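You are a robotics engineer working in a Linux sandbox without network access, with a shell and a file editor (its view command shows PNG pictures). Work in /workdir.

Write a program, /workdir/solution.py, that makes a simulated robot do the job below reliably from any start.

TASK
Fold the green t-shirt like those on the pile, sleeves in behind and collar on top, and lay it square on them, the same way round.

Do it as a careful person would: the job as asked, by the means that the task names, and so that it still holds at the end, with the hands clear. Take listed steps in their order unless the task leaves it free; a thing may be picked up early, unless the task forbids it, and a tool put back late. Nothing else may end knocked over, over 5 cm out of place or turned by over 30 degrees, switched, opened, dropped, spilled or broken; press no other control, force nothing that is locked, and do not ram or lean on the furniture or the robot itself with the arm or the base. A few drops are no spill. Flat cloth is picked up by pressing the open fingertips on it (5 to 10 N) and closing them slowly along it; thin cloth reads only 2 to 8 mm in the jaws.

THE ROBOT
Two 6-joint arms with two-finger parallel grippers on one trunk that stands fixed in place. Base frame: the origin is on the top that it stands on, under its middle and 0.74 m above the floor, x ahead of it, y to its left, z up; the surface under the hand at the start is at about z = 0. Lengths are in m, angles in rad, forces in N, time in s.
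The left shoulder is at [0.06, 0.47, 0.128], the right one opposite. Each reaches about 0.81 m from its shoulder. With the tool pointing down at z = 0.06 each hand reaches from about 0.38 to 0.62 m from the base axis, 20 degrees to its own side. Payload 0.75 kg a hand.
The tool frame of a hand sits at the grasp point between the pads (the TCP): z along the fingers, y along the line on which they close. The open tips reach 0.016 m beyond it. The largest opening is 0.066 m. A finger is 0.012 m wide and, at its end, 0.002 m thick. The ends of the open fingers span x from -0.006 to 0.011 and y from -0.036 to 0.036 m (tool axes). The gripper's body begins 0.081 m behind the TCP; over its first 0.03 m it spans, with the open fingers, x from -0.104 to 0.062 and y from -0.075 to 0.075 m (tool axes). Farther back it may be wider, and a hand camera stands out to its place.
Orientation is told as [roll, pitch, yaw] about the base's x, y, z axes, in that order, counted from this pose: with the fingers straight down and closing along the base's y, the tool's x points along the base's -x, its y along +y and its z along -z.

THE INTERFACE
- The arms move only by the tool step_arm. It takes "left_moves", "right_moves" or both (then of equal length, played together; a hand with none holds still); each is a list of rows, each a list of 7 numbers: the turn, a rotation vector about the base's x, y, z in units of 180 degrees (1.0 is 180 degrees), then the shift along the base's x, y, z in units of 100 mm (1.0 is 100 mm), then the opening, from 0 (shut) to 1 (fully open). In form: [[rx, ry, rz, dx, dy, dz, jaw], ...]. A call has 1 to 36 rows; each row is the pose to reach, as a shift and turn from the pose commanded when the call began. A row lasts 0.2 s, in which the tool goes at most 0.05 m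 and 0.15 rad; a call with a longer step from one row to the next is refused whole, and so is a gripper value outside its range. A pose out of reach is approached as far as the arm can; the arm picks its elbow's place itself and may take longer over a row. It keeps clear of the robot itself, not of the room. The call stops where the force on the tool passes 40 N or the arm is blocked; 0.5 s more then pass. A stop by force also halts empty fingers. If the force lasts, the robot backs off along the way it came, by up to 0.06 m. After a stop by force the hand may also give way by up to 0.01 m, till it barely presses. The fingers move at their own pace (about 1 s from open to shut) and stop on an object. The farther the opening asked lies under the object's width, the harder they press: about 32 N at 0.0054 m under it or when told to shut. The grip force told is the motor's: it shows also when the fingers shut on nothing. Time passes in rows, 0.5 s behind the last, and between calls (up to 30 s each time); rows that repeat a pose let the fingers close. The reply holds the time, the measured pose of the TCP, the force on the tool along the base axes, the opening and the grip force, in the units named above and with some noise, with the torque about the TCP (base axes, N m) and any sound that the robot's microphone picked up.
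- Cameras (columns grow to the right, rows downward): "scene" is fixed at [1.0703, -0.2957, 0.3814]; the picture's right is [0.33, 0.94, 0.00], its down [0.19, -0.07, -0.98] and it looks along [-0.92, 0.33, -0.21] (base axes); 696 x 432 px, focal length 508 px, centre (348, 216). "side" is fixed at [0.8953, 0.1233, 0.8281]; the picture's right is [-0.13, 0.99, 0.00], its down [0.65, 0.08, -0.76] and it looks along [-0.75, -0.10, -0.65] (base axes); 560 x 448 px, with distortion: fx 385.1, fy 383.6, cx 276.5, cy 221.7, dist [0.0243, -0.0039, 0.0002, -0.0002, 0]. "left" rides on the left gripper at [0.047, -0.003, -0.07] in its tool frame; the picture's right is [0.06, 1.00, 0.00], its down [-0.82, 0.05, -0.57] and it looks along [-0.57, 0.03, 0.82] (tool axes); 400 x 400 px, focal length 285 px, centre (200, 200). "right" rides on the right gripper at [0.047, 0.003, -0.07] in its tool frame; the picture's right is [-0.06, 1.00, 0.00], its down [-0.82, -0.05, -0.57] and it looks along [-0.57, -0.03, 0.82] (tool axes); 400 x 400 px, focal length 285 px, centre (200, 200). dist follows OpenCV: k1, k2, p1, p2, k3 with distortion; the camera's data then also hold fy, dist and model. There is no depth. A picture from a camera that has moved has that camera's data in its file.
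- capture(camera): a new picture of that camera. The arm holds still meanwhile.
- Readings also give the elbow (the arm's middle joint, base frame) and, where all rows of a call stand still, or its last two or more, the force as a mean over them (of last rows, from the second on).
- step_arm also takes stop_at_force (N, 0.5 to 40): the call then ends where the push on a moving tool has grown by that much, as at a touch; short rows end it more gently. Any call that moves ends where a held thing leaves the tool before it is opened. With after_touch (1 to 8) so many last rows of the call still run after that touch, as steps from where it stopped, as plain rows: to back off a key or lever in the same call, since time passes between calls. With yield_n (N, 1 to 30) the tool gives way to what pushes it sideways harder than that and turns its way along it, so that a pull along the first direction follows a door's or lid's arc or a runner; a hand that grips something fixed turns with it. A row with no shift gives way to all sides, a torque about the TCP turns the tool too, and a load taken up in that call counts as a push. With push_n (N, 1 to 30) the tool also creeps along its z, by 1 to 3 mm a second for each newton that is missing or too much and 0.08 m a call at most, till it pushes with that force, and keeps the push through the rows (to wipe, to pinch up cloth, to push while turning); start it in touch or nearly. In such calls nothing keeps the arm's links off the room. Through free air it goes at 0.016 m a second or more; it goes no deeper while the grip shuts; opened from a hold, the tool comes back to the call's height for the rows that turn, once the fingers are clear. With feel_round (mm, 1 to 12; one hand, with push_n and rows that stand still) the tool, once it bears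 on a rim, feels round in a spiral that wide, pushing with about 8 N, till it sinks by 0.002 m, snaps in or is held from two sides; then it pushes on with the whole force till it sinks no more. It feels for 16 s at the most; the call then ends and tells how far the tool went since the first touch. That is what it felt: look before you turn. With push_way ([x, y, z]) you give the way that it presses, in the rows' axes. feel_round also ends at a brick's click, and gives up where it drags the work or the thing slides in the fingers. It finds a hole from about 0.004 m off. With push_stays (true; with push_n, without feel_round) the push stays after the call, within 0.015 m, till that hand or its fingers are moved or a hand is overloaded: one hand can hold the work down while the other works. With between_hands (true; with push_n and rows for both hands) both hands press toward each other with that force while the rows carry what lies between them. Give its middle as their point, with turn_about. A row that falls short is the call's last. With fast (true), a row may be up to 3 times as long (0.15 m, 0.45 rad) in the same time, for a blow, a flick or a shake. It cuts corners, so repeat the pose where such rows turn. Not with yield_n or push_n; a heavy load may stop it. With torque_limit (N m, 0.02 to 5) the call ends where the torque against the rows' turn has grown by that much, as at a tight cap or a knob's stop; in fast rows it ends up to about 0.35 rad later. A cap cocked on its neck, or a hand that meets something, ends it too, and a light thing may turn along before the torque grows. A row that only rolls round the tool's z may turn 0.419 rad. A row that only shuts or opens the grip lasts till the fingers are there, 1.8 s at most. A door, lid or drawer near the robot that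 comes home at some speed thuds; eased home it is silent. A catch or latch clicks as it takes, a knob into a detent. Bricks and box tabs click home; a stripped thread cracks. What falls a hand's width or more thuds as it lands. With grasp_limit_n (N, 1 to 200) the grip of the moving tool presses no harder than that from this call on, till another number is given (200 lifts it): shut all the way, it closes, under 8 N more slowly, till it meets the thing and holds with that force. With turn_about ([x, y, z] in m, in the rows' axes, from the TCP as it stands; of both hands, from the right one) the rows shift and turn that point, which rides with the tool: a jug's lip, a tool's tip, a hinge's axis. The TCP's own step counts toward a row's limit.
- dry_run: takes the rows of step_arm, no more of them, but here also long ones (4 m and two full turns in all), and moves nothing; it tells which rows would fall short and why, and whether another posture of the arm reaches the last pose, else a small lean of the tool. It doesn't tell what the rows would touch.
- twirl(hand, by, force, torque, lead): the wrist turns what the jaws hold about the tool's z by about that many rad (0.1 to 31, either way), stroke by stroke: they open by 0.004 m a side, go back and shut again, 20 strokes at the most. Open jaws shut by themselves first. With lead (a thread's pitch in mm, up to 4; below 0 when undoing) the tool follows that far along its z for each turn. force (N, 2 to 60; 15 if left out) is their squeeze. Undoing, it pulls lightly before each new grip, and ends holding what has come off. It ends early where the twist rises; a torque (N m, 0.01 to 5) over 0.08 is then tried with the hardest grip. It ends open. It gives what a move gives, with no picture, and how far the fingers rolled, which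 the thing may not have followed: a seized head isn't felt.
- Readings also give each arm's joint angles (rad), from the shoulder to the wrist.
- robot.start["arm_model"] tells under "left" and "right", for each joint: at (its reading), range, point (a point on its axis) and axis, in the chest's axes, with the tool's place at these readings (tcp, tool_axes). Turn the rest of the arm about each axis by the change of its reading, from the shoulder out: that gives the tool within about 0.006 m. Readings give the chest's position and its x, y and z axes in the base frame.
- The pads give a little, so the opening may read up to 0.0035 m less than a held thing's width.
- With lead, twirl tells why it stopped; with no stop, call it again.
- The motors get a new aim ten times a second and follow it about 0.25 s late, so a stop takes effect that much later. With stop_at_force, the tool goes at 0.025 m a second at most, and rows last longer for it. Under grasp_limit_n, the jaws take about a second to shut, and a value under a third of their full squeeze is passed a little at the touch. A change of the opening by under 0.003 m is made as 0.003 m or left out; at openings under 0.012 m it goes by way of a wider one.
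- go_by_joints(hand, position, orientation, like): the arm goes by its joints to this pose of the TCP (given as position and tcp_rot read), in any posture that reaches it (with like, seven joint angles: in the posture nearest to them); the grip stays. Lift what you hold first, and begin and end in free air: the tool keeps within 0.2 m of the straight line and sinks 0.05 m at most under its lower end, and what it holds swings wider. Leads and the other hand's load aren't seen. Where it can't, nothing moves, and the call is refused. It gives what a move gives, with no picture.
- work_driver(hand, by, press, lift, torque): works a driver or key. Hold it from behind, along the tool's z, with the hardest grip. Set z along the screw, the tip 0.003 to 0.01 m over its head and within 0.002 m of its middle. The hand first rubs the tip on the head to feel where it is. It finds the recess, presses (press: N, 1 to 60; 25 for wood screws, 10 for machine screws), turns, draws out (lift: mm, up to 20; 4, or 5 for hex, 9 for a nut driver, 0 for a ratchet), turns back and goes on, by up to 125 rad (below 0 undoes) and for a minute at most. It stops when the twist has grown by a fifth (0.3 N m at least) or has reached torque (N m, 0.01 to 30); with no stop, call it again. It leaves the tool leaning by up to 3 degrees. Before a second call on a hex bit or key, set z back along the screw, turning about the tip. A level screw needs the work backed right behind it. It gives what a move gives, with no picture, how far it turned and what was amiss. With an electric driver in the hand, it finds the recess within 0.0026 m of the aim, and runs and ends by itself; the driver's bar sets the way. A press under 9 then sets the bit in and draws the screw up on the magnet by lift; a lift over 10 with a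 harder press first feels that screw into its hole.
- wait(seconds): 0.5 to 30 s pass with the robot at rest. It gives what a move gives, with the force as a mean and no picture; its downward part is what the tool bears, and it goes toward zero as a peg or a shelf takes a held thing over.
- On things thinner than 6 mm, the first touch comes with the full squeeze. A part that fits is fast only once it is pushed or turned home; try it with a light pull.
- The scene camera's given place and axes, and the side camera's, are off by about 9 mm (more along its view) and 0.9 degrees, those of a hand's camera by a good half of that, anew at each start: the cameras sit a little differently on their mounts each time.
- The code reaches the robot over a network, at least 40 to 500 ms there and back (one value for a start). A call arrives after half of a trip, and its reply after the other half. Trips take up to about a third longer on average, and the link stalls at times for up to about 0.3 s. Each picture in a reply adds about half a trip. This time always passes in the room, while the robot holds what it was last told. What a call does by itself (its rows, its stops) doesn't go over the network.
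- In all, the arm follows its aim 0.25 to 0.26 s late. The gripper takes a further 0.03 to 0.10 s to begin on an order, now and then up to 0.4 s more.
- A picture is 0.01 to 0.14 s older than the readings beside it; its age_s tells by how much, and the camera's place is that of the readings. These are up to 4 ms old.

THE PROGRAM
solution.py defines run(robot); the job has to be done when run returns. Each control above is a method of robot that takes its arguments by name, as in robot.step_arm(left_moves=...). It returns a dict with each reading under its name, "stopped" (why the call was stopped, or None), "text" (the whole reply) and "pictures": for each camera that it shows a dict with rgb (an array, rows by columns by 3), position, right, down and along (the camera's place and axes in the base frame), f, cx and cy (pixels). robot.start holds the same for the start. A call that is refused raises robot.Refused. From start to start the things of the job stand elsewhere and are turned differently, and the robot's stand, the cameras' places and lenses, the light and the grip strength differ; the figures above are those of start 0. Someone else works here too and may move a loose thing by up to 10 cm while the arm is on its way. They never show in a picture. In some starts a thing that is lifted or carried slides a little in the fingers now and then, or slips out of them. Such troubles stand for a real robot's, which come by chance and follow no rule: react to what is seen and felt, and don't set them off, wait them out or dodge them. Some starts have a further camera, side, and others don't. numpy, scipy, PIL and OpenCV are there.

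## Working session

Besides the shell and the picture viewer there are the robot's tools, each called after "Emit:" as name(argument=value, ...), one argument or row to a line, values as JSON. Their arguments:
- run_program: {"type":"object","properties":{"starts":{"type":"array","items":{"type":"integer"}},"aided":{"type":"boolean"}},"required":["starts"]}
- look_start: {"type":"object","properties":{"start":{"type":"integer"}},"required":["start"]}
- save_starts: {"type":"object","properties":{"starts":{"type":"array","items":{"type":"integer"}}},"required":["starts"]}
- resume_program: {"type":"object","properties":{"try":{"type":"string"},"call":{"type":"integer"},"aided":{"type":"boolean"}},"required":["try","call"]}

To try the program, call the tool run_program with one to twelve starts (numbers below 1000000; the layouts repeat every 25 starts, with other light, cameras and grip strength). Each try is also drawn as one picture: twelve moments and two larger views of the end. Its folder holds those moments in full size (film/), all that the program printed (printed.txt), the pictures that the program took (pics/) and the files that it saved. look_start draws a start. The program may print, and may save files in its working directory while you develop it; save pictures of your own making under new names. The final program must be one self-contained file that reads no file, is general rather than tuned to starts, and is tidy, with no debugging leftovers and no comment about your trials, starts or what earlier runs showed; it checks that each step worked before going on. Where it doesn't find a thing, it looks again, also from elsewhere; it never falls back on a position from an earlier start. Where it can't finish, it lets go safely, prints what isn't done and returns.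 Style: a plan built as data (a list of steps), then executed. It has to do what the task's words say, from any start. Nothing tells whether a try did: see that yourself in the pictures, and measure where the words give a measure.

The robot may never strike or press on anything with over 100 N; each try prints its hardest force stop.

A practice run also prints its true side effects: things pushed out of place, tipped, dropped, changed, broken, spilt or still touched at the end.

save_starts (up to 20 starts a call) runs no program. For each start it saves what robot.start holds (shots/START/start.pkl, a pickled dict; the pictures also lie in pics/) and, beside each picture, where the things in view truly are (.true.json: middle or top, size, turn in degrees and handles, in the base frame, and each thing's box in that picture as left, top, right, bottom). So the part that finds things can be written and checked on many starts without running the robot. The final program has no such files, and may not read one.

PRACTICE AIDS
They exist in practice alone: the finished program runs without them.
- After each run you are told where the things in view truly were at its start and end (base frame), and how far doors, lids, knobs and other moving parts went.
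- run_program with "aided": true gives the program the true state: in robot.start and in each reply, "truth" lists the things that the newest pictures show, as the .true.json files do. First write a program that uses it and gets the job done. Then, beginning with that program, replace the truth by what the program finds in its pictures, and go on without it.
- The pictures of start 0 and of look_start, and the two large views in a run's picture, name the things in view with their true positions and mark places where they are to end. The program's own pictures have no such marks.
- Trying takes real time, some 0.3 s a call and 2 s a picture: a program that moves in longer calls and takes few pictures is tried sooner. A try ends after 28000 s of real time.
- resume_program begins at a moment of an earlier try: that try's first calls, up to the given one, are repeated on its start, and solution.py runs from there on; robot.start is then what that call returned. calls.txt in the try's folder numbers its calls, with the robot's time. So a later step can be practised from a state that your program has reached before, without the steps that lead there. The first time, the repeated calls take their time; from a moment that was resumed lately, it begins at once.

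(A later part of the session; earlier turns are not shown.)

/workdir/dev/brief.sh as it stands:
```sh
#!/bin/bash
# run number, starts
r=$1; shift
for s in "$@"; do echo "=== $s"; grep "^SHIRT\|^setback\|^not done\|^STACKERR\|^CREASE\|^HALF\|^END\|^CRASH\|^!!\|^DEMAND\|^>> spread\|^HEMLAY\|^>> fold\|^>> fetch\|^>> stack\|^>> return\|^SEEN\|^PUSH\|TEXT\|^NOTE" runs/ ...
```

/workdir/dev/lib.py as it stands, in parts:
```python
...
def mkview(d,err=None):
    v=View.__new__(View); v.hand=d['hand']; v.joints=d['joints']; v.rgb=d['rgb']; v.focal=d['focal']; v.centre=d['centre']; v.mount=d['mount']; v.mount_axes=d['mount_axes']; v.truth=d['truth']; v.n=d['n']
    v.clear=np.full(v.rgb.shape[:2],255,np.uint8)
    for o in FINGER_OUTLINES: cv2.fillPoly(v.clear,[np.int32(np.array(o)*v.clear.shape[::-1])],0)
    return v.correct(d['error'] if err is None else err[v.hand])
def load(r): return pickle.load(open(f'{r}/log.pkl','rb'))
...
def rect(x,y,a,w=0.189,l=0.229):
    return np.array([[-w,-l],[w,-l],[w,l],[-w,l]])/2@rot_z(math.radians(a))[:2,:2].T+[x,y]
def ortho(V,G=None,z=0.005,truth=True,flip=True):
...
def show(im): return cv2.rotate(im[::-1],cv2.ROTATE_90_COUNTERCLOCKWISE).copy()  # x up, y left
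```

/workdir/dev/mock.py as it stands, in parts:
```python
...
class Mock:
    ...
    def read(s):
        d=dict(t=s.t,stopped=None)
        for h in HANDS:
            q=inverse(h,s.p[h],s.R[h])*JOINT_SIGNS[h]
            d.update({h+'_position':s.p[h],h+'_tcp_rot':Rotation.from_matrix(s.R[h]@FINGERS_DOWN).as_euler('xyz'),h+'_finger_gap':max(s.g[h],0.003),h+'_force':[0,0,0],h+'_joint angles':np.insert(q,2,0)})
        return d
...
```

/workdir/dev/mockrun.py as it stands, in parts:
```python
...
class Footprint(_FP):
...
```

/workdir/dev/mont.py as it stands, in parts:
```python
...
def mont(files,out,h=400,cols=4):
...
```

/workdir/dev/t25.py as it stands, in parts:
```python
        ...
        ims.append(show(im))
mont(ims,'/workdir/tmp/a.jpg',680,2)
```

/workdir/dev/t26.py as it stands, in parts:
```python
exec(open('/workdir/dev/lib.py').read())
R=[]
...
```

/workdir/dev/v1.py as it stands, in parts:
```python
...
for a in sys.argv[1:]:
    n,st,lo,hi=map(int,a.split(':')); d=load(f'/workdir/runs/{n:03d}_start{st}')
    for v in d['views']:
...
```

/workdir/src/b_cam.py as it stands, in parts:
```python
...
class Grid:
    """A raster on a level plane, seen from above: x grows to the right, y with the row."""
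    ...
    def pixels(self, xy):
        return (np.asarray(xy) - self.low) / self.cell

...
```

```bash
cd /workdir; dev/brief.sh 26 100 104 107 103 | grep -v "^SEEN\|^>> fold_in" | cut -c1-150
```

```text
=== 100
SHIRT #46 t=67.2 area 0.030 bee 0.0011 misfit 0.386 L 0.143 up -2.23 edges [0.077 0.136 0.    0.    0.    0.   ] open False face -1
>> spread_by_ends 2
SHIRT #84 t=150.9 area 0.103 bee 0.0000 misfit 0.173 L 0.354 up 2.23 edges [0.112 0.142 0.187 0.1   0.201 0.157] open False face -1
>> spread_again
SHIRT #102 t=184.9 area 0.080 bee 0.0000 misfit 0.185 L 0.188 up -2.99 edges [0.15  0.201 0.035 0.154 0.    0.   ] open False face 0
>> spread_again
SHIRT #116 t=221.1 area 0.094 bee 0.0000 misfit 0.045 L 0.288 up 3.10 edges [0.155 0.147 0.158 0.148 0.    0.   ] open False face 0
HEMLAY (0.145, array([1., 0.])) True
SHIRT #127 t=248.8 area 0.101 bee 0.0032 misfit 0.150 L 0.381 up 0.12 edges [0.215 0.144 0.145 0.098 0.141 0.123] open False face 1
HEMLAY (0.145, array([1., 0.])) False
SHIRT #139 t=277.7 area 0.111 bee 0.0037 misfit 0.139 L 0.382 up -2.74 edges [0.099 0.177 0.169 0.156 0.174 0.167] open False face 1
HEMLAY (0.59, array([-1., -0.])) False
SHIRT #151 t=311.4 area 0.130 bee 0.0036 misfit 0.048 L 0.415 up -0.18 edges [0.225 0.216 0.155 0.145 0.149 0.149] open True face 1
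SHIRT #151 t=311.4 area 0.130 bee 0.0036 misfit 0.048 L 0.415 up -0.18 edges [0.225 0.216 0.155 0.145 0.149 0.149] open True face 1
CREASE gaps 0.0032 0.0032 width 0.277 spin 0.18 
>> fold_sides
SHIRT #162 t=340.7 area 0.076 bee 0.0036 misfit 0.165 L 0.228 up -0.01 edges [0.213 0.191 0.158 0.154 0.    0.   ] open False face 1
HALF L 0.234 [ 0.425  0.033 -0.012] edges [0.159 0.155 0.202 0.198] top [-0.03  -0.016] bee [-0.145  0.004]
CREASE gaps 0.0044 0.0044 width 0.167 spin -1.57 
>> fetch_pile
      TEXT ['stopped in row 19 (left hand): the force on the tool passed its limit at 40 N (the readings are from after the stop); the commanded pose 
PUSH left lean 0.35 [0.297 0.621] [0.322 0.1  ]
PUSH left lean 0.35 [0.313 0.407] [0.329 0.1  ]
>> stack
CREASE gaps 0.0041 0.0041 width 0.188 spin -1.49 
STACKERR False 0.013 [12. 12. -5.  3. -4. -4.  8. 19.] bee [-0.008 -0.002] beyond 0.019
CREASE gaps 0.0043 0.0036 width 0.165 spin -0.02 
STACKERR False 0.015 [-14. -14.  19.  37.   6.   6. -10.  -4.] bee [-0.045 -0.015] beyond 0.040
CREASE gaps 0.0041 0.0034 width 0.169 spin -0.09 
STACKERR False 0.017 [-1. -1.  6. 23. -4. -4. -4.  4.] bee [-0.031 -0.018] beyond 0.024
CREASE gaps 0.0043 0.0032 width 0.168 spin -0.01 
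STACKERR False 0.019 [-8. -8.  5. 24.  4.  4. -3.  2.] bee [-0.032 -0.029] beyond 0.024
CREASE gaps 0.0036 0.0031 width 0.173 spin -0.06 
STACKERR False 0.02 [ 12.  12.  -3.  12.   2.   2. -13.  -5.] bee [-0.021 -0.035] beyond 0.017
CREASE gaps 0.0037 0.0031 width 0.174 spin -0.06 
STACKERR False 0.021 [-5. -5.  3. 14.  0.  0.  2. 24.] bee [-0.024 -0.04 ] beyond 0.024
CREASE gaps 0.0031 0.0031 width 0.177 spin -0.06 
STACKERR False 0.022 [ 12.  12.   0.  27.   0.   0. -15.  -6.] bee [-0.014 -0.041] beyond 0.027
!! stack Trouble('the shirt does not lie square on the pile')
setback in 'lay the shirt on the pile': the shirt does not lie square on the pile
SHIRT #268 t=592.5 area 0.045 bee 0.0033 misfit 0.146 L 0.155 up 1.59 edges [0.137 0.138 0.    0.    0.    0.   ] open False face -1
SHIRT #278 t=620.9 area 0.029 bee 0.0017 misfit 0.392 L 0.145 up 2.81 edges [0.128 0.077 0.    0.    0.    0.   ] open False face -1
      TEXT ['stopped in row 10 (right hand): the force on the tool passed its limit at 40 N (the readings are from after the stop); the commanded pose
PUSH right lean 0.54 [ 0.37  -0.105] [0.307 0.155]
PUSH left lean 0.15 [ 0.34  -0.001] [0.311 0.39 ]
SHIRT #300 t=664.2 area 0.030 bee 0.0017 misfit 0.380 L 0.145 up 2.81 edges [0.125 0.08  0.    0.    0.    0.   ] open False face -1
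>> spread_by_ends 2
setback in 'lay the shirt flat, face up': the time is up
not done: lay the shirt flat, face up
not done: fold its lower half behind
not done: fold its sides and sleeves behind
not done: slide the pile between the arms
not done: lay the shirt on the pile
not done: slide the pile back to its place
not done: take the hands clear
END 748.6 5585.391854047775
=== 104
SHIRT #46 t=77.5 area 0.032 bee 0.0002 misfit 0.335 L 0.160 up -2.41 edges [0.115 0.134 0.    0.    0.    0.   ] open False face 0
>> spread_by_ends 2
SHIRT #83 t=165.8 area 0.124 bee 0.0033 misfit 0.047 L 0.377 up 3.05 edges [0.211 0.191 0.157 0.156 0.154 0.154] open True face 1
SHIRT #83 t=165.8 area 0.124 bee 0.0033 misfit 0.047 L 0.377 up 3.05 edges [0.211 0.191 0.157 0.156 0.154 0.154] open True face 1
CREASE gaps 0.0036 0.0044 width 0.286 spin 0.10 
>> fold_sides
SHIRT #94 t=197.7 area 0.086 bee 0.0035 misfit 0.079 L 0.254 up -3.05 edges [0.16  0.244 0.157 0.165 0.    0.   ] open False face 1
HALF L 0.261 [ 0.169 -0.062 -3.041] edges [0.16  0.162 0.166 0.24 ] top [-0.017 -0.014] bee [-0.148 -0.007]
DEMAND failed: the shirt is not folded at the right length
!! fold_sides Trouble('the shirt is not folded at the right length')
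setback in 'fold its sides and sleeves behind': the shirt is not folded at the right length
SHIRT #94 t=197.7 area 0.087 bee 0.0036 misfit 0.085 L 0.259 up -3.06 edges [0.162 0.241 0.159 0.166 0.    0.   ] open False face 1
HEMLAY (0.59, array([-1., -0.])) False
SHIRT #106 t=230.4 area 0.081 bee 0.0036 misfit 0.098 L 0.245 up -3.12 edges [0.175 0.212 0.157 0.162 0.    0.   ] open False face 1
HEMLAY (0.59, array([-1., -0.])) False
SHIRT #118 t=261.9 area 0.080 bee 0.0033 misfit 0.132 L 0.233 up -3.07 edges [0.192 0.204 0.159 0.155 0.    0.   ] open False face 1
HEMLAY (0.59, array([-1., -0.])) False
SHIRT #130 t=293.7 area 0.084 bee 0.0037 misfit 0.145 L 0.240 up -3.14 edges [0.231 0.209 0.159 0.161 0.    0.   ] open False face 1
>> spread_by_ends 1
SHIRT #159 t=367.5 area 0.110 bee 0.0007 misfit 0.051 L 0.341 up -2.93 edges [0.097 0.279 0.131 0.192 0.151 0.168] open False face 1
HEMLAY (0.59, array([-1., -0.])) False
SHIRT #171 t=403.7 area 0.135 bee 0.0034 misfit 0.058 L 0.419 up 3.13 edges [0.185 0.191 0.157 0.165 0.16  0.162] open True face 1
SHIRT #171 t=403.7 area 0.135 bee 0.0034 misfit 0.058 L 0.419 up 3.13 edges [0.185 0.191 0.157 0.165 0.16  0.162] open True face 1
CREASE gaps 0.0038 0.003 width 0.298 spin 0.02 
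>> fold_sides
SHIRT #182 t=435.3 area 0.074 bee 0.0035 misfit 0.195 L 0.216 up -0.59 edges [0.171 0.176 0.154 0.055 0.    0.   ] open False face 1
HALF L 0.221 [ 0.21  -0.046 -3.098] edges [0.163 0.17  0.193 0.211] top [-0.014 -0.021] bee [-0.153 -0.004]
CREASE gaps 0.006 0.0062 width 0.157 spin 1.53 
>> fetch_pile
PUSH left lean 0.34 [0.405 0.613] [0.416 0.346]
PUSH left lean 0.05 [0.594 0.291] [0.426 0.245]
      TEXT ['stopped in row 6 (left hand): the force on the tool passed its limit at 40 N (the readings are from after the stop); the commanded pose i
PUSH left lean 0.34 [0.294 0.349] [0.34  0.101]
PUSH left lean 0.34 [0.3   0.323] [0.353 0.115]
>> stack
CREASE gaps 0.0048 0.0056 width 0.173 spin -1.47 
STACKERR False 0.013 [  5.   5.  -9. -11. -10. -10.   3.  19.] bee [-0.03  -0.001] beyond 0.019
CREASE gaps 0.006 0.0042 width 0.164 spin 0.05 
STACKERR False 0.015 [-22. -22.  10.  30.   9.   9.  -9.  -2.] bee [-0.058 -0.028] beyond 0.030
CREASE gaps 0.0032 0.0034 width 0.169 spin -0.07 
STACKERR False 0.017 [-6. -6. -6. 12. -2. -2. -2.  4.] bee [-0.038 -0.029] beyond 0.013
CREASE gaps 0.0032 0.0032 width 0.171 spin -0.02 
STACKERR False 0.019 [-12. -12.  -6.  14.  -2.  -2.  -1.   6.] bee [-0.04  -0.039] beyond 0.016
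CREASE gaps 0.0028 0.0032 width 0.175 spin -0.01 
STACKERR False 0.02 [-13. -13.   0.  42.  -0.  -0.  -9.   5.] bee [-0.033 -0.05 ] beyond 0.042
CREASE gaps 0.0022 0.0032 width 0.185 spin 0.02 
STACKERR False 0.021 [-3. -3. -6. 24.  5.  5. -9.  1.] bee [-0.014 -0.064] beyond 0.038
CREASE gaps 0.0028 0.003 width 0.182 spin -0.02 
STACKERR False 0.022 [  1.   1.  -5.  26.   7.   7. -10.  -8.] bee [-0.016 -0.069] beyond 0.038
!! stack Trouble('the shirt does not lie square on the pile')
setback in 'lay the shirt on the pile': the shirt does not lie square on the pile
setback in 'clear the space between the arms': the time is up
PUSH right lean 0.36 [ 0.356 -0.115] [0.274 0.169]
PUSH left lean 0.34 [0.296 0.113] [0.412 0.379]
not done: clear the space between the arms
not done: lay the shirt flat, face up
not done: fold its lower half behind
not done: fold its sides and sleeves behind
not done: slide the pile between the arms
not done: lay the shirt on the pile
not done: slide the pile back to its place
not done: take the hands clear
END 788.9 5711.930656194687
=== 107
SHIRT #46 t=60.9 area 0.033 bee 0.0002 misfit 0.347 L 0.150 up 0.19 edges [0.112 0.139 0.    0.    0.    0.   ] open False face 0
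>> spread_by_ends 2
SHIRT #82 t=135.1 area 0.072 bee 0.0032 misfit 0.089 L 0.198 up 3.11 edges [0.133 0.238 0.    0.145 0.    0.   ] open False face 1
HEMLAY (0.59, array([-1., -0.])) False
SHIRT #94 t=164.6 area 0.070 bee 0.0022 misfit 0.130 L 0.206 up -3.08 edges [0.14  0.196 0.069 0.    0.    0.   ] open False face 1
HEMLAY (0.59, array([-1., -0.])) False
SHIRT #106 t=192.9 area 0.131 bee 0.0034 misfit 0.068 L 0.404 up 0.36 edges [0.192 0.244 0.146 0.165 0.147 0.158] open True face 1
HEMLAY (0.145, array([1., 0.])) False
SHIRT #118 t=227.6 area 0.136 bee 0.0035 misfit 0.062 L 0.418 up -0.08 edges [0.226 0.199 0.151 0.167 0.15  0.168] open True face 1
SHIRT #118 t=227.6 area 0.136 bee 0.0035 misfit 0.062 L 0.418 up -0.08 edges [0.226 0.199 0.151 0.167 0.15  0.168] open True face 1
CREASE gaps 0.0042 0.004 width 0.292 spin 0.08 
>> fold_sides
SHIRT #129 t=255.7 area 0.073 bee 0.0036 misfit 0.218 L 0.215 up 0.09 edges [0.195 0.211 0.    0.157 0.    0.   ] open False face 1
HALF L 0.218 [ 0.41  -0.021  0.085] edges [0.162 0.173 0.192 0.205] top [-0.01  -0.026] bee [-0.155 -0.001]
CREASE gaps 0.0063 0.0038 width 0.154 spin 1.50 
>> fetch_pile
PUSH right lean 0.35 [ 0.338 -0.572] [ 0.337 -0.1  ]
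>> stack
CREASE gaps 0.0049 0.0046 width 0.166 spin -1.49 
STACKERR False 0.013 [-21. -21.  -3.  11.   0.   0.  15.   6.] bee [-0.054  0.011] beyond 0.015
CREASE gaps 0.0047 0.0061 width 0.160 spin 0.03 
STACKERR False 0.015 [-22. -22.  -3.  15.   4.   4.  13.   1.] bee [-0.053  0.021] beyond 0.017
CREASE gaps 0.0042 0.0082 width 0.159 spin 0.06 
STACKERR False 0.017 [-18. -18. -13.   9.   3.   3.   2.   8.] bee [-0.046  0.032] beyond 0.013
CREASE gaps 0.004 0.0068 width 0.156 spin 0.04 
STACKERR False 0.019 [-30. -30. -10.  16.   1.   1.  -7.   4.] bee [-0.045  0.045] beyond 0.016
CREASE gaps 0.0032 0.007 width 0.161 spin 0.07 
STACKERR False 0.02 [-27. -27. -20.   8.   2.   2. -10.   9.] bee [-0.034  0.051] beyond 0.009
CREASE gaps 0.0032 0.0072 width 0.162 spin 0.05 
STACKERR False 0.021 [-27. -27. -20.  20.  -2.  -2. -12.   1.] bee [-0.028  0.055] beyond 0.021
CREASE gaps 0.0032 0.0061 width 0.162 spin 0.07 
STACKERR False 0.022 [-16. -16. -23.  14.  -8.  -8. -12.   1.] bee [-0.024  0.054] beyond 0.019
!! stack Trouble('the shirt does not lie square on the pile')
setback in 'lay the shirt on the pile': the shirt does not lie square on the pile
SHIRT #227 t=472.7 area 0.037 bee 0.0021 misfit 0.299 L 0.149 up 1.70 edges [0.126 0.117 0.    0.    0.    0.   ] open False face -1
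SHIRT #237 t=495.5 area 0.026 bee 0.0025 misfit 0.464 L 0.111 up 2.86 edges [0.116 0.053 0.    0.    0.    0.   ] open False face -1
PUSH left lean 0.54 [0.334 0.14 ] [ 0.368 -0.126]
PUSH right lean 0.35 [ 0.356 -0.082] [ 0.329 -0.338]
SHIRT #257 t=534.8 area 0.025 bee 0.0017 misfit 0.492 L 0.154 up 1.30 edges [0.089 0.092 0.    0.    0.    0.   ] open False face -1
>> spread_by_ends 2
!! spread_by_ends Miss('the fingers shut on nothing')
SHIRT #267 t=554.0 area 0.024 bee 0.0008 misfit 0.483 L 0.145 up 1.32 edges [0.093 0.093 0.    0.    0.    0.   ] open False face -1
>> spread_by_ends 2
!! spread_by_ends Miss('the fingers shut on nothing')
SHIRT #277 t=572.6 area 0.024 bee 0.0003 misfit 0.470 L 0.146 up 1.44 edges [0.107 0.084 0.    0.    0.    0.   ] open False face 0
>> spread_by_ends 2
SHIRT #329 t=684.6 area 0.071 bee 0.0000 misfit 0.139 L 0.269 up -2.17 edges [0.139 0.171 0.123 0.185 0.    0.131] open False face 0
HEMLAY (0.145, array([1., 0.])) True
SHIRT #340 t=710.8 area 0.079 bee 0.0028 misfit 0.167 L 0.324 up 1.98 edges [0.066 0.15  0.131 0.182 0.11  0.181] open False face 1
>> spread_by_ends 1
setback in 'lay the shirt flat, face up': the time is up
not done: lay the shirt flat, face up
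not done: fold its lower half behind
not done: fold its sides and sleeves behind
not done: slide the pile between the arms
not done: lay the shirt on the pile
not done: slide the pile back to its place
not done: take the hands clear
END 769.2 5658.057436704636
=== 103
SHIRT #46 t=65.9 area 0.031 bee 0.0011 misfit 0.358 L 0.142 up -2.38 edges [0.094 0.134 0.    0.    0.    0.   ] open False face -1
>> spread_by_ends 2
SHIRT #84 t=148.4 area 0.092 bee 0.0000 misfit 0.050 L 0.256 up 3.12 edges [0.157 0.155 0.157 0.155 0.    0.   ] open False face 0
HEMLAY (0.145, array([1., 0.])) True
SHIRT #95 t=175.1 area 0.116 bee 0.0000 misfit 0.065 L 0.381 up -0.07 edges [0.205 0.198 0.142 0.159 0.136 0.153] open True face -1
HEMLAY (0.59, array([-1., -0.])) True
SHIRT #106 t=200.0 area 0.116 bee 0.0035 misfit 0.044 L 0.354 up -3.02 edges [0.164 0.2   0.157 0.163 0.153 0.152] open False face 1
HEMLAY (0.59, array([-1., -0.])) False
SHIRT #118 t=229.8 area 0.133 bee 0.0038 misfit 0.069 L 0.411 up -3.12 edges [0.197 0.192 0.158 0.161 0.166 0.16 ] open True face 1
SHIRT #118 t=229.8 area 0.133 bee 0.0038 misfit 0.069 L 0.411 up -3.12 edges [0.197 0.192 0.158 0.161 0.166 0.16 ] open True face 1
CREASE gaps 0.0032 0.004 width 0.299 spin -0.03 
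>> fold_sides
SHIRT #129 t=258.8 area 0.074 bee 0.0039 misfit 0.188 L 0.192 up -0.45 edges [0.174 0.186 0.155 0.038 0.    0.   ] open False face 1
HALF L 0.219 [ 0.206 -0.039  3.135] edges [0.168 0.164 0.207 0.193] top [-0.015 -0.015] bee [-0.153 -0.001]
CREASE gaps 0.0034 0.0062 width 0.150 spin 1.59 
>> fetch_pile
      TEXT ['stopped in row 14 (left hand): the force on the tool passed its limit at 40 N (the readings are from after the stop); the commanded pose 
PUSH left lean 0.35 [0.308 0.623] [0.325 0.1  ]
PUSH left lean 0.32 [0.334 0.482] [0.375 0.208]
PUSH left lean 0.34 [0.317 0.256] [0.29  0.097]
>> stack
CREASE gaps 0.0048 0.0044 width 0.158 spin -1.45 
STACKERR False 0.013 [-15. -15.  -3.  13.  -4.  -4.  12.  14.] bee [-0.053 -0.012] beyond 0.019
CREASE gaps 0.0056 0.0036 width 0.152 spin 0.01 
STACKERR False 0.015 [-27. -27.   2.  25.   6.   6.   2.   9.] bee [-0.061 -0.034] beyond 0.026
CREASE gaps 0.004 0.0034 width 0.154 spin -0.07 
      TEXT ['right hand out of reach, approached as far as the arm can: row 10 (row 10: joint 5 at its end (1 is at the shoulder); short by 0.008 m an
STACKERR False 0.017 [-12. -12.  -7.  18.  -9.  -9.   4.  16.] bee [-0.048 -0.031] beyond 0.018
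CREASE gaps 0.0038 0.0028 width 0.166 spin 0.00 
STACKERR False 0.019 [-9. -9.  1. 20.  1.  1. -5. 10.] bee [-0.032 -0.052] beyond 0.024
CREASE gaps 0.0024 0.0024 width 0.178 spin -0.00 
STACKERR False 0.02 [ 16.  16.   8.  14.  15.  15. -26. -44.] bee [-0.015 -0.072] beyond 0.040
CREASE gaps 0.0024 0.0022 width 0.187 spin -0.10 
STACKERR False 0.021 [ 26.  26.   1.  31.   5.   5. -10. -19.] bee [-0.008 -0.05 ] beyond 0.051
CREASE gaps 0.0072 0.0022 width 0.206 spin -0.06 
STACKERR False 0.022 [ 23.  23.   8.   7. -16. -16.  18.  19.] bee [ 0.01  -0.042] beyond 0.053
!! stack Trouble('the shirt does not lie square on the pile')
setback in 'lay the shirt on the pile': the shirt does not lie square on the pile
SHIRT #244 t=528.7 area 0.050 bee 0.0029 misfit 0.162 L 0.198 up -1.37 edges [0.166 0.145 0.    0.    0.    0.   ] open False face 1
SHIRT #254 t=556.8 area 0.036 bee 0.0001 misfit 0.313 L 0.162 up 0.87 edges [0.11  0.107 0.    0.    0.    0.   ] open False face 0
PUSH right lean 0.35 [ 0.346 -0.11 ] [0.315 0.123]
PUSH left lean 0.34 [0.309 0.08 ] [0.295 0.388]
SHIRT #274 t=598.5 area 0.035 bee 0.0002 misfit 0.317 L 0.164 up 0.82 edges [0.109 0.111 0.    0.    0.    0.   ] open False face 0
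>> spread_by_ends 2
!! spread_by_ends Miss('the fingers shut on nothing')
SHIRT #284 t=617.4 area 0.034 bee 0.0003 misfit 0.346 L 0.156 up 1.12 edges [0.089 0.126 0.    0.    0.    0.   ] open False face 0
>> spread_by_ends 2
!! spread_by_ends Trouble('found no two ends of the shirt')
SHIRT #331 t=717.4 area 0.044 bee 0.0000 misfit 0.181 L 0.153 up -2.23 edges [0.14  0.129 0.    0.    0.    0.   ] open False face 0
>> spread_by_ends 2
setback in 'lay the shirt flat, face up': the time is up
not done: lay the shirt flat, face up
not done: fold its lower half behind
not done: fold its sides and sleeves behind
not done: slide the pile between the arms
not done: lay the shirt on the pile
not done: slide the pile back to its place
not done: take the hands clear
END 799.6 5138.690081357956
```

```bash
cd /workdir; dev/brief.sh 26 114 111 118 | grep -v "^>> fold_in" | cut -c1-150
```

```text
=== 114
SEEN [ 0.287 -0.38   0.002] area 0.0352
SHIRT #46 t=58.1 area 0.032 bee 0.0000 misfit 0.382 L 0.172 up 1.08 edges [0.095 0.127 0.    0.    0.    0.   ] open False face 0
>> spread_by_ends 2
SHIRT #87 t=134.9 area 0.107 bee 0.0000 misfit 0.070 L 0.394 up -1.83 edges [0.206 0.099 0.145 0.116 0.147 0.139] open False face -1
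HEMLAY (0.145, array([1., 0.])) True
SHIRT #98 t=160.6 area 0.115 bee 0.0036 misfit 0.043 L 0.382 up -0.07 edges [0.214 0.163 0.137 0.158 0.135 0.161] open True face 1
SHIRT #98 t=160.6 area 0.115 bee 0.0036 misfit 0.043 L 0.382 up -0.07 edges [0.214 0.163 0.137 0.158 0.135 0.161] open True face 1
CREASE gaps 0.0038 0.0035 width 0.269 spin 0.07 
>> fold_sides
SHIRT #109 t=188.7 area 0.067 bee 0.0037 misfit 0.095 L 0.209 up 0.08 edges [0.174 0.166 0.05  0.151 0.    0.   ] open False face 1
HALF L 0.222 [ 0.408 -0.023  0.064] edges [0.152 0.157 0.18  0.171] top [-0.018 -0.02 ] bee [-0.146  0.006]
CREASE gaps 0.0067 0.0059 width 0.152 spin 1.51 
>> fetch_pile
SEEN [ 0.284 -0.382  0.002] area 0.0356
      TEXT ['stopped in row 12 (right hand): the force on the tool passed its limit at 40 N (the readings are from after the stop); the commanded pose
PUSH right lean 0.34 [ 0.274 -0.517] [ 0.283 -0.199]
SEEN [ 0.291 -0.278 -0.047] area 0.0351
PUSH right lean 0.35 [ 0.28  -0.412] [ 0.321 -0.1  ]
SEEN [ 0.312 -0.003  0.126] area 0.0352
>> stack
CREASE gaps 0.0062 0.0054 width 0.153 spin -1.40 
STACKERR False 0.013 [-24. -24.   3.  25.   4.   4.   3.  -5.] bee [-0.052  0.017] beyond 0.029
CREASE gaps 0.0054 0.0073 width 0.156 spin 0.04 
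STACKERR False 0.015 [-21. -21.  -7.  16.   4.   4.  -6.  16.] bee [-0.044  0.018] beyond 0.018
CREASE gaps 0.0051 0.0059 width 0.155 spin 0.11 
STACKERR False 0.017 [-12. -12. -18.   2.  -2.  -2.  -3.  14.] bee [-0.033  0.02 ] beyond 0.014
CREASE gaps 0.0046 0.0065 width 0.152 spin 0.06 
STACKERR False 0.019 [-19. -19. -13.   6.  -1.  -1.  -4.  22.] bee [-0.037  0.03 ] beyond 0.022
CREASE gaps 0.0043 0.0059 width 0.156 spin 0.03 
STACKERR False 0.02 [-17. -17. -17.  16.   7.   7.  -6.  13.] bee [-0.031  0.041] beyond 0.016
CREASE gaps 0.0041 0.0059 width 0.158 spin 0.08 
STACKERR False 0.021 [ -9.  -9. -23.  16.  -2.  -2.  -7.   3.] bee [-0.025  0.038] beyond 0.017
CREASE gaps 0.0041 0.0054 width 0.160 spin 0.07 
STACKERR False 0.022 [-15. -15. -33. -20.   0.   0. -20.  12.] bee [-0.021  0.048] beyond 0.019
!! stack Trouble('the shirt does not lie square on the pile')
setback in 'lay the shirt on the pile': the shirt does not lie square on the pile
SHIRT #213 t=403.3 area 0.030 bee 0.0018 misfit 0.401 L 0.159 up 1.93 edges [0.103 0.098 0.    0.    0.    0.   ] open False face -1
SHIRT #223 t=425.4 area 0.027 bee 0.0002 misfit 0.437 L 0.142 up 2.56 edges [0.086 0.102 0.    0.    0.    0.   ] open False face 0
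SEEN [0.313 0.    0.152] area 0.0350
PUSH left lean 0.44 [0.302 0.137] [ 0.34  -0.128]
SEEN [ 0.325 -0.209 -0.049] area 0.0355
PUSH right lean 0.35 [ 0.336 -0.074] [ 0.31  -0.273]
SEEN [ 0.312 -0.375 -0.024] area 0.0361
SHIRT #243 t=463.9 area 0.027 bee 0.0002 misfit 0.439 L 0.129 up 2.12 edges [0.108 0.06  0.    0.    0.    0.   ] open False face 0
>> spread_by_ends 2
!! spread_by_ends Miss('the fingers shut on nothing')
SHIRT #253 t=482.6 area 0.026 bee 0.0002 misfit 0.451 L 0.128 up 2.08 edges [0.107 0.065 0.    0.    0.    0.   ] open False face 0
>> spread_by_ends 2
!! spread_by_ends Miss('the fingers shut on nothing')
SHIRT #263 t=500.9 area 0.026 bee 0.0002 misfit 0.454 L 0.133 up -0.75 edges [0.073 0.108 0.    0.    0.    0.   ] open False face 0
>> spread_by_ends 2
SHIRT #318 t=608.3 area 0.055 bee 0.0021 misfit 0.243 L 0.134 up -2.78 edges [0.129 0.127 0.    0.    0.    0.   ] open False face -1
>> spread_by_ends 1
SHIRT #346 t=664.3 area 0.077 bee 0.0000 misfit 0.161 L 0.232 up -2.27 edges [0.172 0.1   0.154 0.17  0.    0.   ] open False face 0
>> spread_again
SHIRT #361 t=698.8 area 0.087 bee 0.0000 misfit 0.100 L 0.289 up -2.99 edges [0.138 0.147 0.148 0.135 0.    0.125] open False face 0
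HEMLAY (0.145, array([1., 0.])) True
SHIRT #372 t=723.6 area 0.113 bee 0.0035 misfit 0.115 L 0.396 up -0.16 edges [0.213 0.16  0.135 0.148 0.125 0.15 ] open True face 1
SHIRT #372 t=723.6 area 0.113 bee 0.0035 misfit 0.115 L 0.396 up -0.16 edges [0.213 0.16  0.135 0.148 0.125 0.15 ] open True face 1
CREASE gaps 0.0038 0.0035 width 0.261 spin 0.17 
>> fold_sides
SHIRT #383 t=751.1 area 0.070 bee 0.0036 misfit 0.099 L 0.219 up 0.10 edges [0.177 0.185 0.098 0.149 0.    0.   ] open False face 1
HALF L 0.233 [ 0.423 -0.024  0.068] edges [0.148 0.155 0.175 0.191] top [-0.03  -0.011] bee [-0.139 -0.003]
CREASE gaps 0.007 0.0065 width 0.147 spin 1.51 
>> fetch_pile
SEEN [ 0.312 -0.375 -0.041] area 0.0360
      TEXT ['stopped in row 11 (right hand): the force on the tool passed its limit at 40 N (the readings are from after the stop); the commanded pose
PUSH right lean 0.35 [ 0.304 -0.51 ] [ 0.337 -0.1  ]
SEEN [ 0.323 -0.283 -0.014] area 0.0355
      TEXT ['stopped in row 6 (right hand): the force on the tool passed its limit at 40 N (the readings are from after the stop); the commanded pose 
PUSH right lean 0.35 [ 0.32  -0.418] [ 0.338 -0.1  ]
SEEN [ 0.324 -0.265  0.004] area 0.0354
      TEXT ['stopped in row 6 (right hand): the force on the tool passed its limit at 40 N (the readings are from after the stop); the commanded pose 
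PUSH right lean 0.35 [ 0.322 -0.4  ] [ 0.337 -0.1  ]
SEEN [ 0.326 -0.232  0.047] area 0.0353
      TEXT ['stopped in row 7 (right hand): the force on the tool passed its limit at 40 N (the readings are from after the stop); the commanded pose 
PUSH right lean 0.35 [ 0.326 -0.367] [ 0.333 -0.1  ]
SEEN [ 0.328 -0.18   0.074] area 0.0352
      TEXT ['stopped in row 7 (right hand): the force on the tool passed its limit at 40 N (the readings are from after the stop); the commanded pose 
PUSH right lean 0.35 [ 0.331 -0.316] [ 0.332 -0.1  ]
SEEN [ 0.334 -0.128  0.1  ] area 0.0351
      TEXT ['stopped in row 7 (right hand): the force on the tool passed its limit at 40 N (the readings are from after the stop); the commanded pose 
PUSH right lean 0.35 [ 0.341 -0.263] [ 0.332 -0.1  ]
SEEN [ 0.336 -0.081  0.126] area 0.0351
PUSH right lean 0.34 [ 0.382 -0.211] [ 0.373 -0.087]
SEEN [ 0.319 -0.009  0.3  ] area 0.0357
>> stack
setback in 'lay the shirt on the pile': the time is up
SEEN [ 0.319 -0.009  0.326] area 0.0354
PUSH left lean 0.42 [0.297 0.127] [ 0.374 -0.107]
SEEN [ 0.354 -0.185 -0.069] area 0.0353
PUSH right lean 0.35 [ 0.372 -0.051] [ 0.335 -0.275]
SEEN [ 0.333 -0.378 -0.015] area 0.0362
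PUSH right lean 0.35 [ 0.488 -0.38 ] [ 0.423 -0.379]
SEEN [ 0.292 -0.368 -0.033] area 0.0362
PUSH right lean 0.35 [ 0.287 -0.503] [ 0.29  -0.408]
SEEN [ 0.292 -0.31   0.011] area 0.0354
PUSH right lean 0.35 [ 0.27  -0.175] [ 0.276 -0.286]
SEEN [ 0.304 -0.381  0.081] area 0.0355
not done: lay the shirt on the pile
not done: slide the pile back to its place
not done: take the hands clear
END 941.2 6076.216453075409
=== 111
SEEN [0.41  0.482 3.172] area 0.0354
SHIRT #46 t=59.1 area 0.031 bee 0.0002 misfit 0.360 L 0.136 up -2.04 edges [0.073 0.146 0.    0.    0.    0.   ] open False face 0
>> spread_by_ends 2
SHIRT #87 t=141.7 area 0.094 bee 0.0010 misfit 0.053 L 0.275 up 3.10 edges [0.141 0.164 0.153 0.157 0.    0.   ] open False face -1
HEMLAY (0.145, array([1., 0.])) True
SHIRT #98 t=171.6 area 0.116 bee 0.0000 misfit 0.073 L 0.390 up -0.00 edges [0.203 0.215 0.147 0.155 0.139 0.149] open True face -1
HEMLAY (0.59, array([-1., -0.])) True
SHIRT #109 t=200.3 area 0.097 bee 0.0030 misfit 0.120 L 0.358 up 3.10 edges [0.155 0.136 0.144 0.129 0.141 0.141] open False face 1
HEMLAY (0.59, array([-1., -0.])) False
SHIRT #121 t=232.0 area 0.131 bee 0.0032 misfit 0.042 L 0.416 up 3.07 edges [0.185 0.183 0.153 0.163 0.153 0.163] open True face 1
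SHIRT #121 t=232.0 area 0.131 bee 0.0032 misfit 0.042 L 0.416 up 3.07 edges [0.185 0.183 0.153 0.163 0.153 0.163] open True face 1
CREASE gaps 0.0034 0.0043 width 0.294 spin 0.07 
>> fold_sides
SHIRT #132 t=259.9 area 0.077 bee 0.0032 misfit 0.203 L 0.232 up -0.71 edges [0.153 0.181 0.166 0.074 0.    0.   ] open False face 1
HALF L 0.222 [ 0.208 -0.048 -3.113] edges [0.159 0.179 0.208 0.234] top [-0.017 -0.015] bee [-0.156 -0.007]
CREASE gaps 0.0046 0.0067 width 0.164 spin 1.53 
>> fetch_pile
SEEN [0.413 0.483 3.154] area 0.0361
PUSH left lean 0.34 [0.401 0.618] [0.407 0.35 ]
SEEN [0.445 0.254 3.425] area 0.0361
PUSH left lean 0.05 [0.59  0.296] [0.422 0.247]
SEEN [0.307 0.21  3.486] area 0.0360
      TEXT ['stopped in row 11 (left hand): the force on the tool passed its limit at 40 N (the readings are from after the stop); the commanded pose 
PUSH left lean 0.34 [0.285 0.346] [0.346 0.102]
SEEN [0.343 0.089 3.407] area 0.0363
!! fetch_pile Trouble('found no way to slide the pile')
setback in 'slide the pile between the arms': found no way to slide the pile
>> fetch_pile
SEEN [0.342 0.089 3.425] area 0.0364
PUSH right lean 0.35 [ 0.38  -0.041] [0.362 0.022]
SEEN [0.338 0.113 3.398] area 0.0362
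PUSH left lean 0.35 [0.335 0.251] [0.367 0.117]
SEEN [0.353 0.017 3.276] area 0.0366
>> stack
CREASE gaps 0.005 0.0062 width 0.177 spin -1.47 
STACKERR False 0.013 [ -3.  -3.  -7. -10.   2.   2.  10.  13.] bee [-0.034 -0.019] beyond 0.017
CREASE gaps 0.006 0.0053 width 0.171 spin 0.01 
STACKERR False 0.015 [-25. -25.   1.  13.  11.  11.   2.  14.] bee [-0.051 -0.037] beyond 0.017
CREASE gaps 0.0043 0.0048 width 0.170 spin -0.10 
STACKERR False 0.017 [-21. -21.  -3.  14.  -3.  -3.  -4.   1.] bee [-0.048 -0.035] beyond 0.015
CREASE gaps 0.0046 0.0043 width 0.175 spin -0.03 
STACKERR False 0.019 [-19. -19. -15.   6.  -2.  -2.  -7.  13.] bee [-0.037 -0.05 ] beyond 0.013
CREASE gaps 0.0048 0.0036 width 0.178 spin -0.02 
STACKERR False 0.02 [-21. -21. -16.   9.   1.   1. -13.   5.] bee [-0.032 -0.06 ] beyond 0.011
CREASE gaps 0.0043 0.0034 width 0.185 spin -0.02 
STACKERR False 0.021 [  2.   2. -29.   1.  -2.  -2. -31. -11.] bee [-0.023 -0.059] beyond 0.029
CREASE gaps 0.0036 0.0031 width 0.192 spin 0.02 
STACKERR False 0.022 [  7.   7.  -4.  40.  -5.  -5. -24.  20.] bee [-0.02 -0.07] beyond 0.040
!! stack Trouble('the shirt does not lie square on the pile')
setback in 'lay the shirt on the pile': the shirt does not lie square on the pile
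SHIRT #263 t=560.5 area 0.046 bee 0.0005 misfit 0.131 L 0.161 up 1.35 edges [0.167 0.13  0.    0.    0.    0.   ] open False face 0
SHIRT #273 t=587.2 area 0.031 bee 0.0008 misfit 0.339 L 0.151 up -2.51 edges [0.091 0.122 0.    0.    0.    0.   ] open False face 1
SEEN [0.348 0.039 3.259] area 0.0359
PUSH left lean 0.35 [0.193 0.03 ] [0.287 0.046]
SEEN [0.411 0.047 3.281] area 0.0363
PUSH right lean 0.54 [ 0.42  -0.091] [0.389 0.114]
SEEN [0.405 0.215 3.057] area 0.0362
PUSH left lean 0.35 [0.399 0.08 ] [0.419 0.383]
SEEN [0.412 0.483 3.137] area 0.0367
SHIRT #299 t=637.3 area 0.031 bee 0.0008 misfit 0.352 L 0.145 up -2.45 edges [0.096 0.114 0.    0.    0.    0.   ] open False face 1
>> spread_by_ends 2
SHIRT #339 t=723.0 area 0.086 bee 0.0006 misfit 0.069 L 0.360 up 1.94 edges [0.065 0.135 0.113 0.145 0.143 0.15 ] open False face 1
HEMLAY (0.59, array([-1., -0.])) False
setback in 'lay the shirt flat, face up': the time is up
not done: lay the shirt flat, face up
not done: fold its lower half behind
not done: fold its sides and sleeves behind
not done: slide the pile between the arms
not done: lay the shirt on the pile
not done: slide the pile back to its place
not done: take the hands clear
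END 755.5 5505.739228248596
=== 118
SEEN [ 0.335 -0.432  0.066] area 0.0355
SHIRT #46 t=75.9 area 0.033 bee 0.0001 misfit 0.358 L 0.168 up 0.78 edges [0.099 0.128 0.    0.    0.    0.   ] open False face 0
>> spread_by_ends 2
SHIRT #86 t=172.6 area 0.074 bee 0.0000 misfit 0.202 L 0.250 up -2.07 edges [0.171 0.069 0.136 0.13  0.    0.   ] open False face 0
>> spread_again
SHIRT #99 t=208.8 area 0.054 bee 0.0000 misfit 0.306 L 0.259 up -1.63 edges [0.038 0.118 0.108 0.121 0.    0.   ] open False face 0
>> spread_by_ends 1
SHIRT #129 t=276.4 area 0.062 bee 0.0000 misfit 0.258 L 0.180 up -2.31 edges [0.131 0.088 0.    0.13  0.    0.   ] open False face 0
>> spread_by_ends 1
SHIRT #155 t=336.6 area 0.102 bee 0.0019 misfit 0.119 L 0.368 up 1.86 edges [0.104 0.163 0.137 0.125 0.168 0.15 ] open False face 1
HEMLAY (0.59, array([-1., -0.])) False
SHIRT #167 t=370.5 area 0.107 bee 0.0031 misfit 0.057 L 0.367 up -0.34 edges [0.227 0.117 0.161 0.136 0.153 0.144] open False face 1
HEMLAY (0.145, array([1., 0.])) False
SHIRT #179 t=405.4 area 0.133 bee 0.0035 misfit 0.056 L 0.403 up 0.02 edges [0.205 0.194 0.163 0.153 0.163 0.155] open True face 1
SHIRT #179 t=405.4 area 0.133 bee 0.0035 misfit 0.056 L 0.403 up 0.02 edges [0.205 0.194 0.163 0.153 0.163 0.155] open True face 1
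CREASE gaps 0.0046 0.003 width 0.291 spin -0.02 
>> fold_sides
SHIRT #190 t=436.5 area 0.074 bee 0.0036 misfit 0.164 L 0.224 up 0.04 edges [0.196 0.197 0.158 0.158 0.    0.   ] open False face 1
HALF L 0.228 [ 0.414 -0.031  0.039] edges [0.161 0.157 0.201 0.205] top [-0.022 -0.024] bee [-0.149  0.011]
CREASE gaps 0.0058 0.0067 width 0.155 spin 1.54 
>> fetch_pile
SEEN [ 0.336 -0.434  0.066] area 0.0362
      TEXT ['stopped in row 19 (right hand): the force on the tool passed its limit at 40 N (the readings are from after the stop); the commanded pose
PUSH right lean 0.35 [ 0.339 -0.569] [ 0.334 -0.1  ]
SEEN [ 0.334 -0.229  0.117] area 0.0359
      TEXT ['stopped in row 9 (right hand): the force on the tool passed its limit at 40 N (the readings are from after the stop); the commanded pose 
PUSH right lean 0.35 [ 0.34  -0.364] [ 0.329 -0.1  ]
SEEN [ 0.335 -0.148  0.126] area 0.0362
PUSH right lean 0.34 [ 0.362 -0.281] [ 0.355 -0.107]
SEEN [ 0.321 -0.021  0.317] area 0.0362
>> stack
CREASE gaps 0.0056 0.0061 width 0.164 spin -1.23 
STACKERR False 0.013 [-8. -8.  0. 12.  1.  1. 15.  5.] bee [-0.043  0.017] beyond 0.016
CREASE gaps 0.0054 0.0064 width 0.165 spin 0.01 
STACKERR False 0.015 [-16. -16.  -2.  16.   7.   7.   1.  13.] bee [-0.045  0.026] beyond 0.017
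CREASE gaps 0.0051 0.0061 width 0.166 spin 0.09 
STACKERR False 0.017 [ -5.  -5. -10.  12.  -3.  -3.  -1.   8.] bee [-0.035  0.023] beyond 0.018
CREASE gaps 0.0051 0.0061 width 0.164 spin 0.03 
STACKERR False 0.019 [-12. -12.  -9.  19.  -0.  -0.  -3.   9.] bee [-0.037  0.031] beyond 0.023
CREASE gaps 0.0042 0.0061 width 0.165 spin 0.04 
STACKERR False 0.02 [ -9.  -9. -12.   6.  -0.  -0. -17.   8.] bee [-0.032  0.035] beyond 0.011
CREASE gaps 0.0042 0.0054 width 0.168 spin 0.05 
STACKERR False 0.021 [ -2.  -2. -16.   0.  -5.  -5. -17.   8.] bee [-0.027  0.035] beyond 0.015
CREASE gaps 0.0038 0.0054 width 0.170 spin 0.00 
STACKERR False 0.022 [ -9.  -9. -14.   9.   5.   5.  -9.   2.] bee [-0.027  0.049] beyond 0.016
!! stack Trouble('the shirt does not lie square on the pile')
setback in 'lay the shirt on the pile': the shirt does not lie square on the pile
SHIRT #304 t=698.2 area 0.044 bee 0.0034 misfit 0.224 L 0.184 up 1.82 edges [0.12  0.116 0.    0.    0.    0.   ] open False face -1
SHIRT #314 t=725.0 area 0.025 bee 0.0044 misfit 0.440 L 0.135 up -0.81 edges [0.11  0.102 0.    0.    0.    0.   ] open False face 1
SEEN [ 0.322 -0.015  0.326] area 0.0356
PUSH left lean 0.42 [0.3   0.121] [ 0.377 -0.113]
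SEEN [ 0.343 -0.199 -0.077] area 0.0361
PUSH right lean 0.35 [ 0.348 -0.064] [ 0.324 -0.335]
SEEN [ 0.345 -0.432  0.066] area 0.0362
setback in 'lay the shirt flat, face up': the time is up
not done: lay the shirt flat, face up
not done: fold its lower half behind
not done: fold its sides and sleeves behind
not done: slide the pile between the arms
not done: lay the shirt on the pile
not done: slide the pile back to its place
not done: take the hands clear
END 769.5 5114.253715515137
```

```bash
cd /workdir; cat > dev/pv.py <<'E'
exec(open('/workdir/dev/lib.py').read())
# stack pictures in the pile's axes; args: run size percount starts...
n,size,per=map(int,sys.argv[1:4]); ims=[]
for st in sys.argv[4:]:
    d=load(f'/workdir/runs/{n:03d}_start{st}'); row=[]; V=d['views']
    i=[k for k,v in enumerate(V) if v['tag']=='fold_sides'][-1] if 0 else None
    first=[k for k,v in enumerate(V) if v['tag']=='stack']
    if not first: continue
    # the half-folded shirt
    ks=[k for k in range(first[0]) if V[k]['tag']=='fold_sides'][-2:]
    items=[([V[k] for k in ks],0.01)]+[([V[k]],0.016 if j==0 else 0.058) for j,k in enumerate(first)]
    for vs,z in items[:per]:
        W=[mkview(v) for v in vs]; f=Footprint(W,z); half=0.25 if z==0.01 else 0.16
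        G=Grid(f.centre-half,f.centre+half,half/250); im,_=ortho(W,G,z)
        for t in vs[-1]['truth'] or []:
            if 'folded' in t['name'] and t['centre'][2]>0.02 and z>0.05: cv2.polylines(im,[np.int32(G.pixels(rect(*t['centre'][:2],t['yaw'])))],True,(255,0,0),1)
        im=show(im); cv2.putText(im,f"{st}:{vs[-1]['n']}",(5,28),0,1.0,(0,0,255),2); row.append(im)
    ims+=row+[np.zeros((9,9,3),np.uint8)]*(per-len(row))
mont(ims,'/workdir/tmp/a.jpg',size,per)
E
python dev/pv.py 26 330 5 102 113 114 107 118
```

```text
(no output)
```

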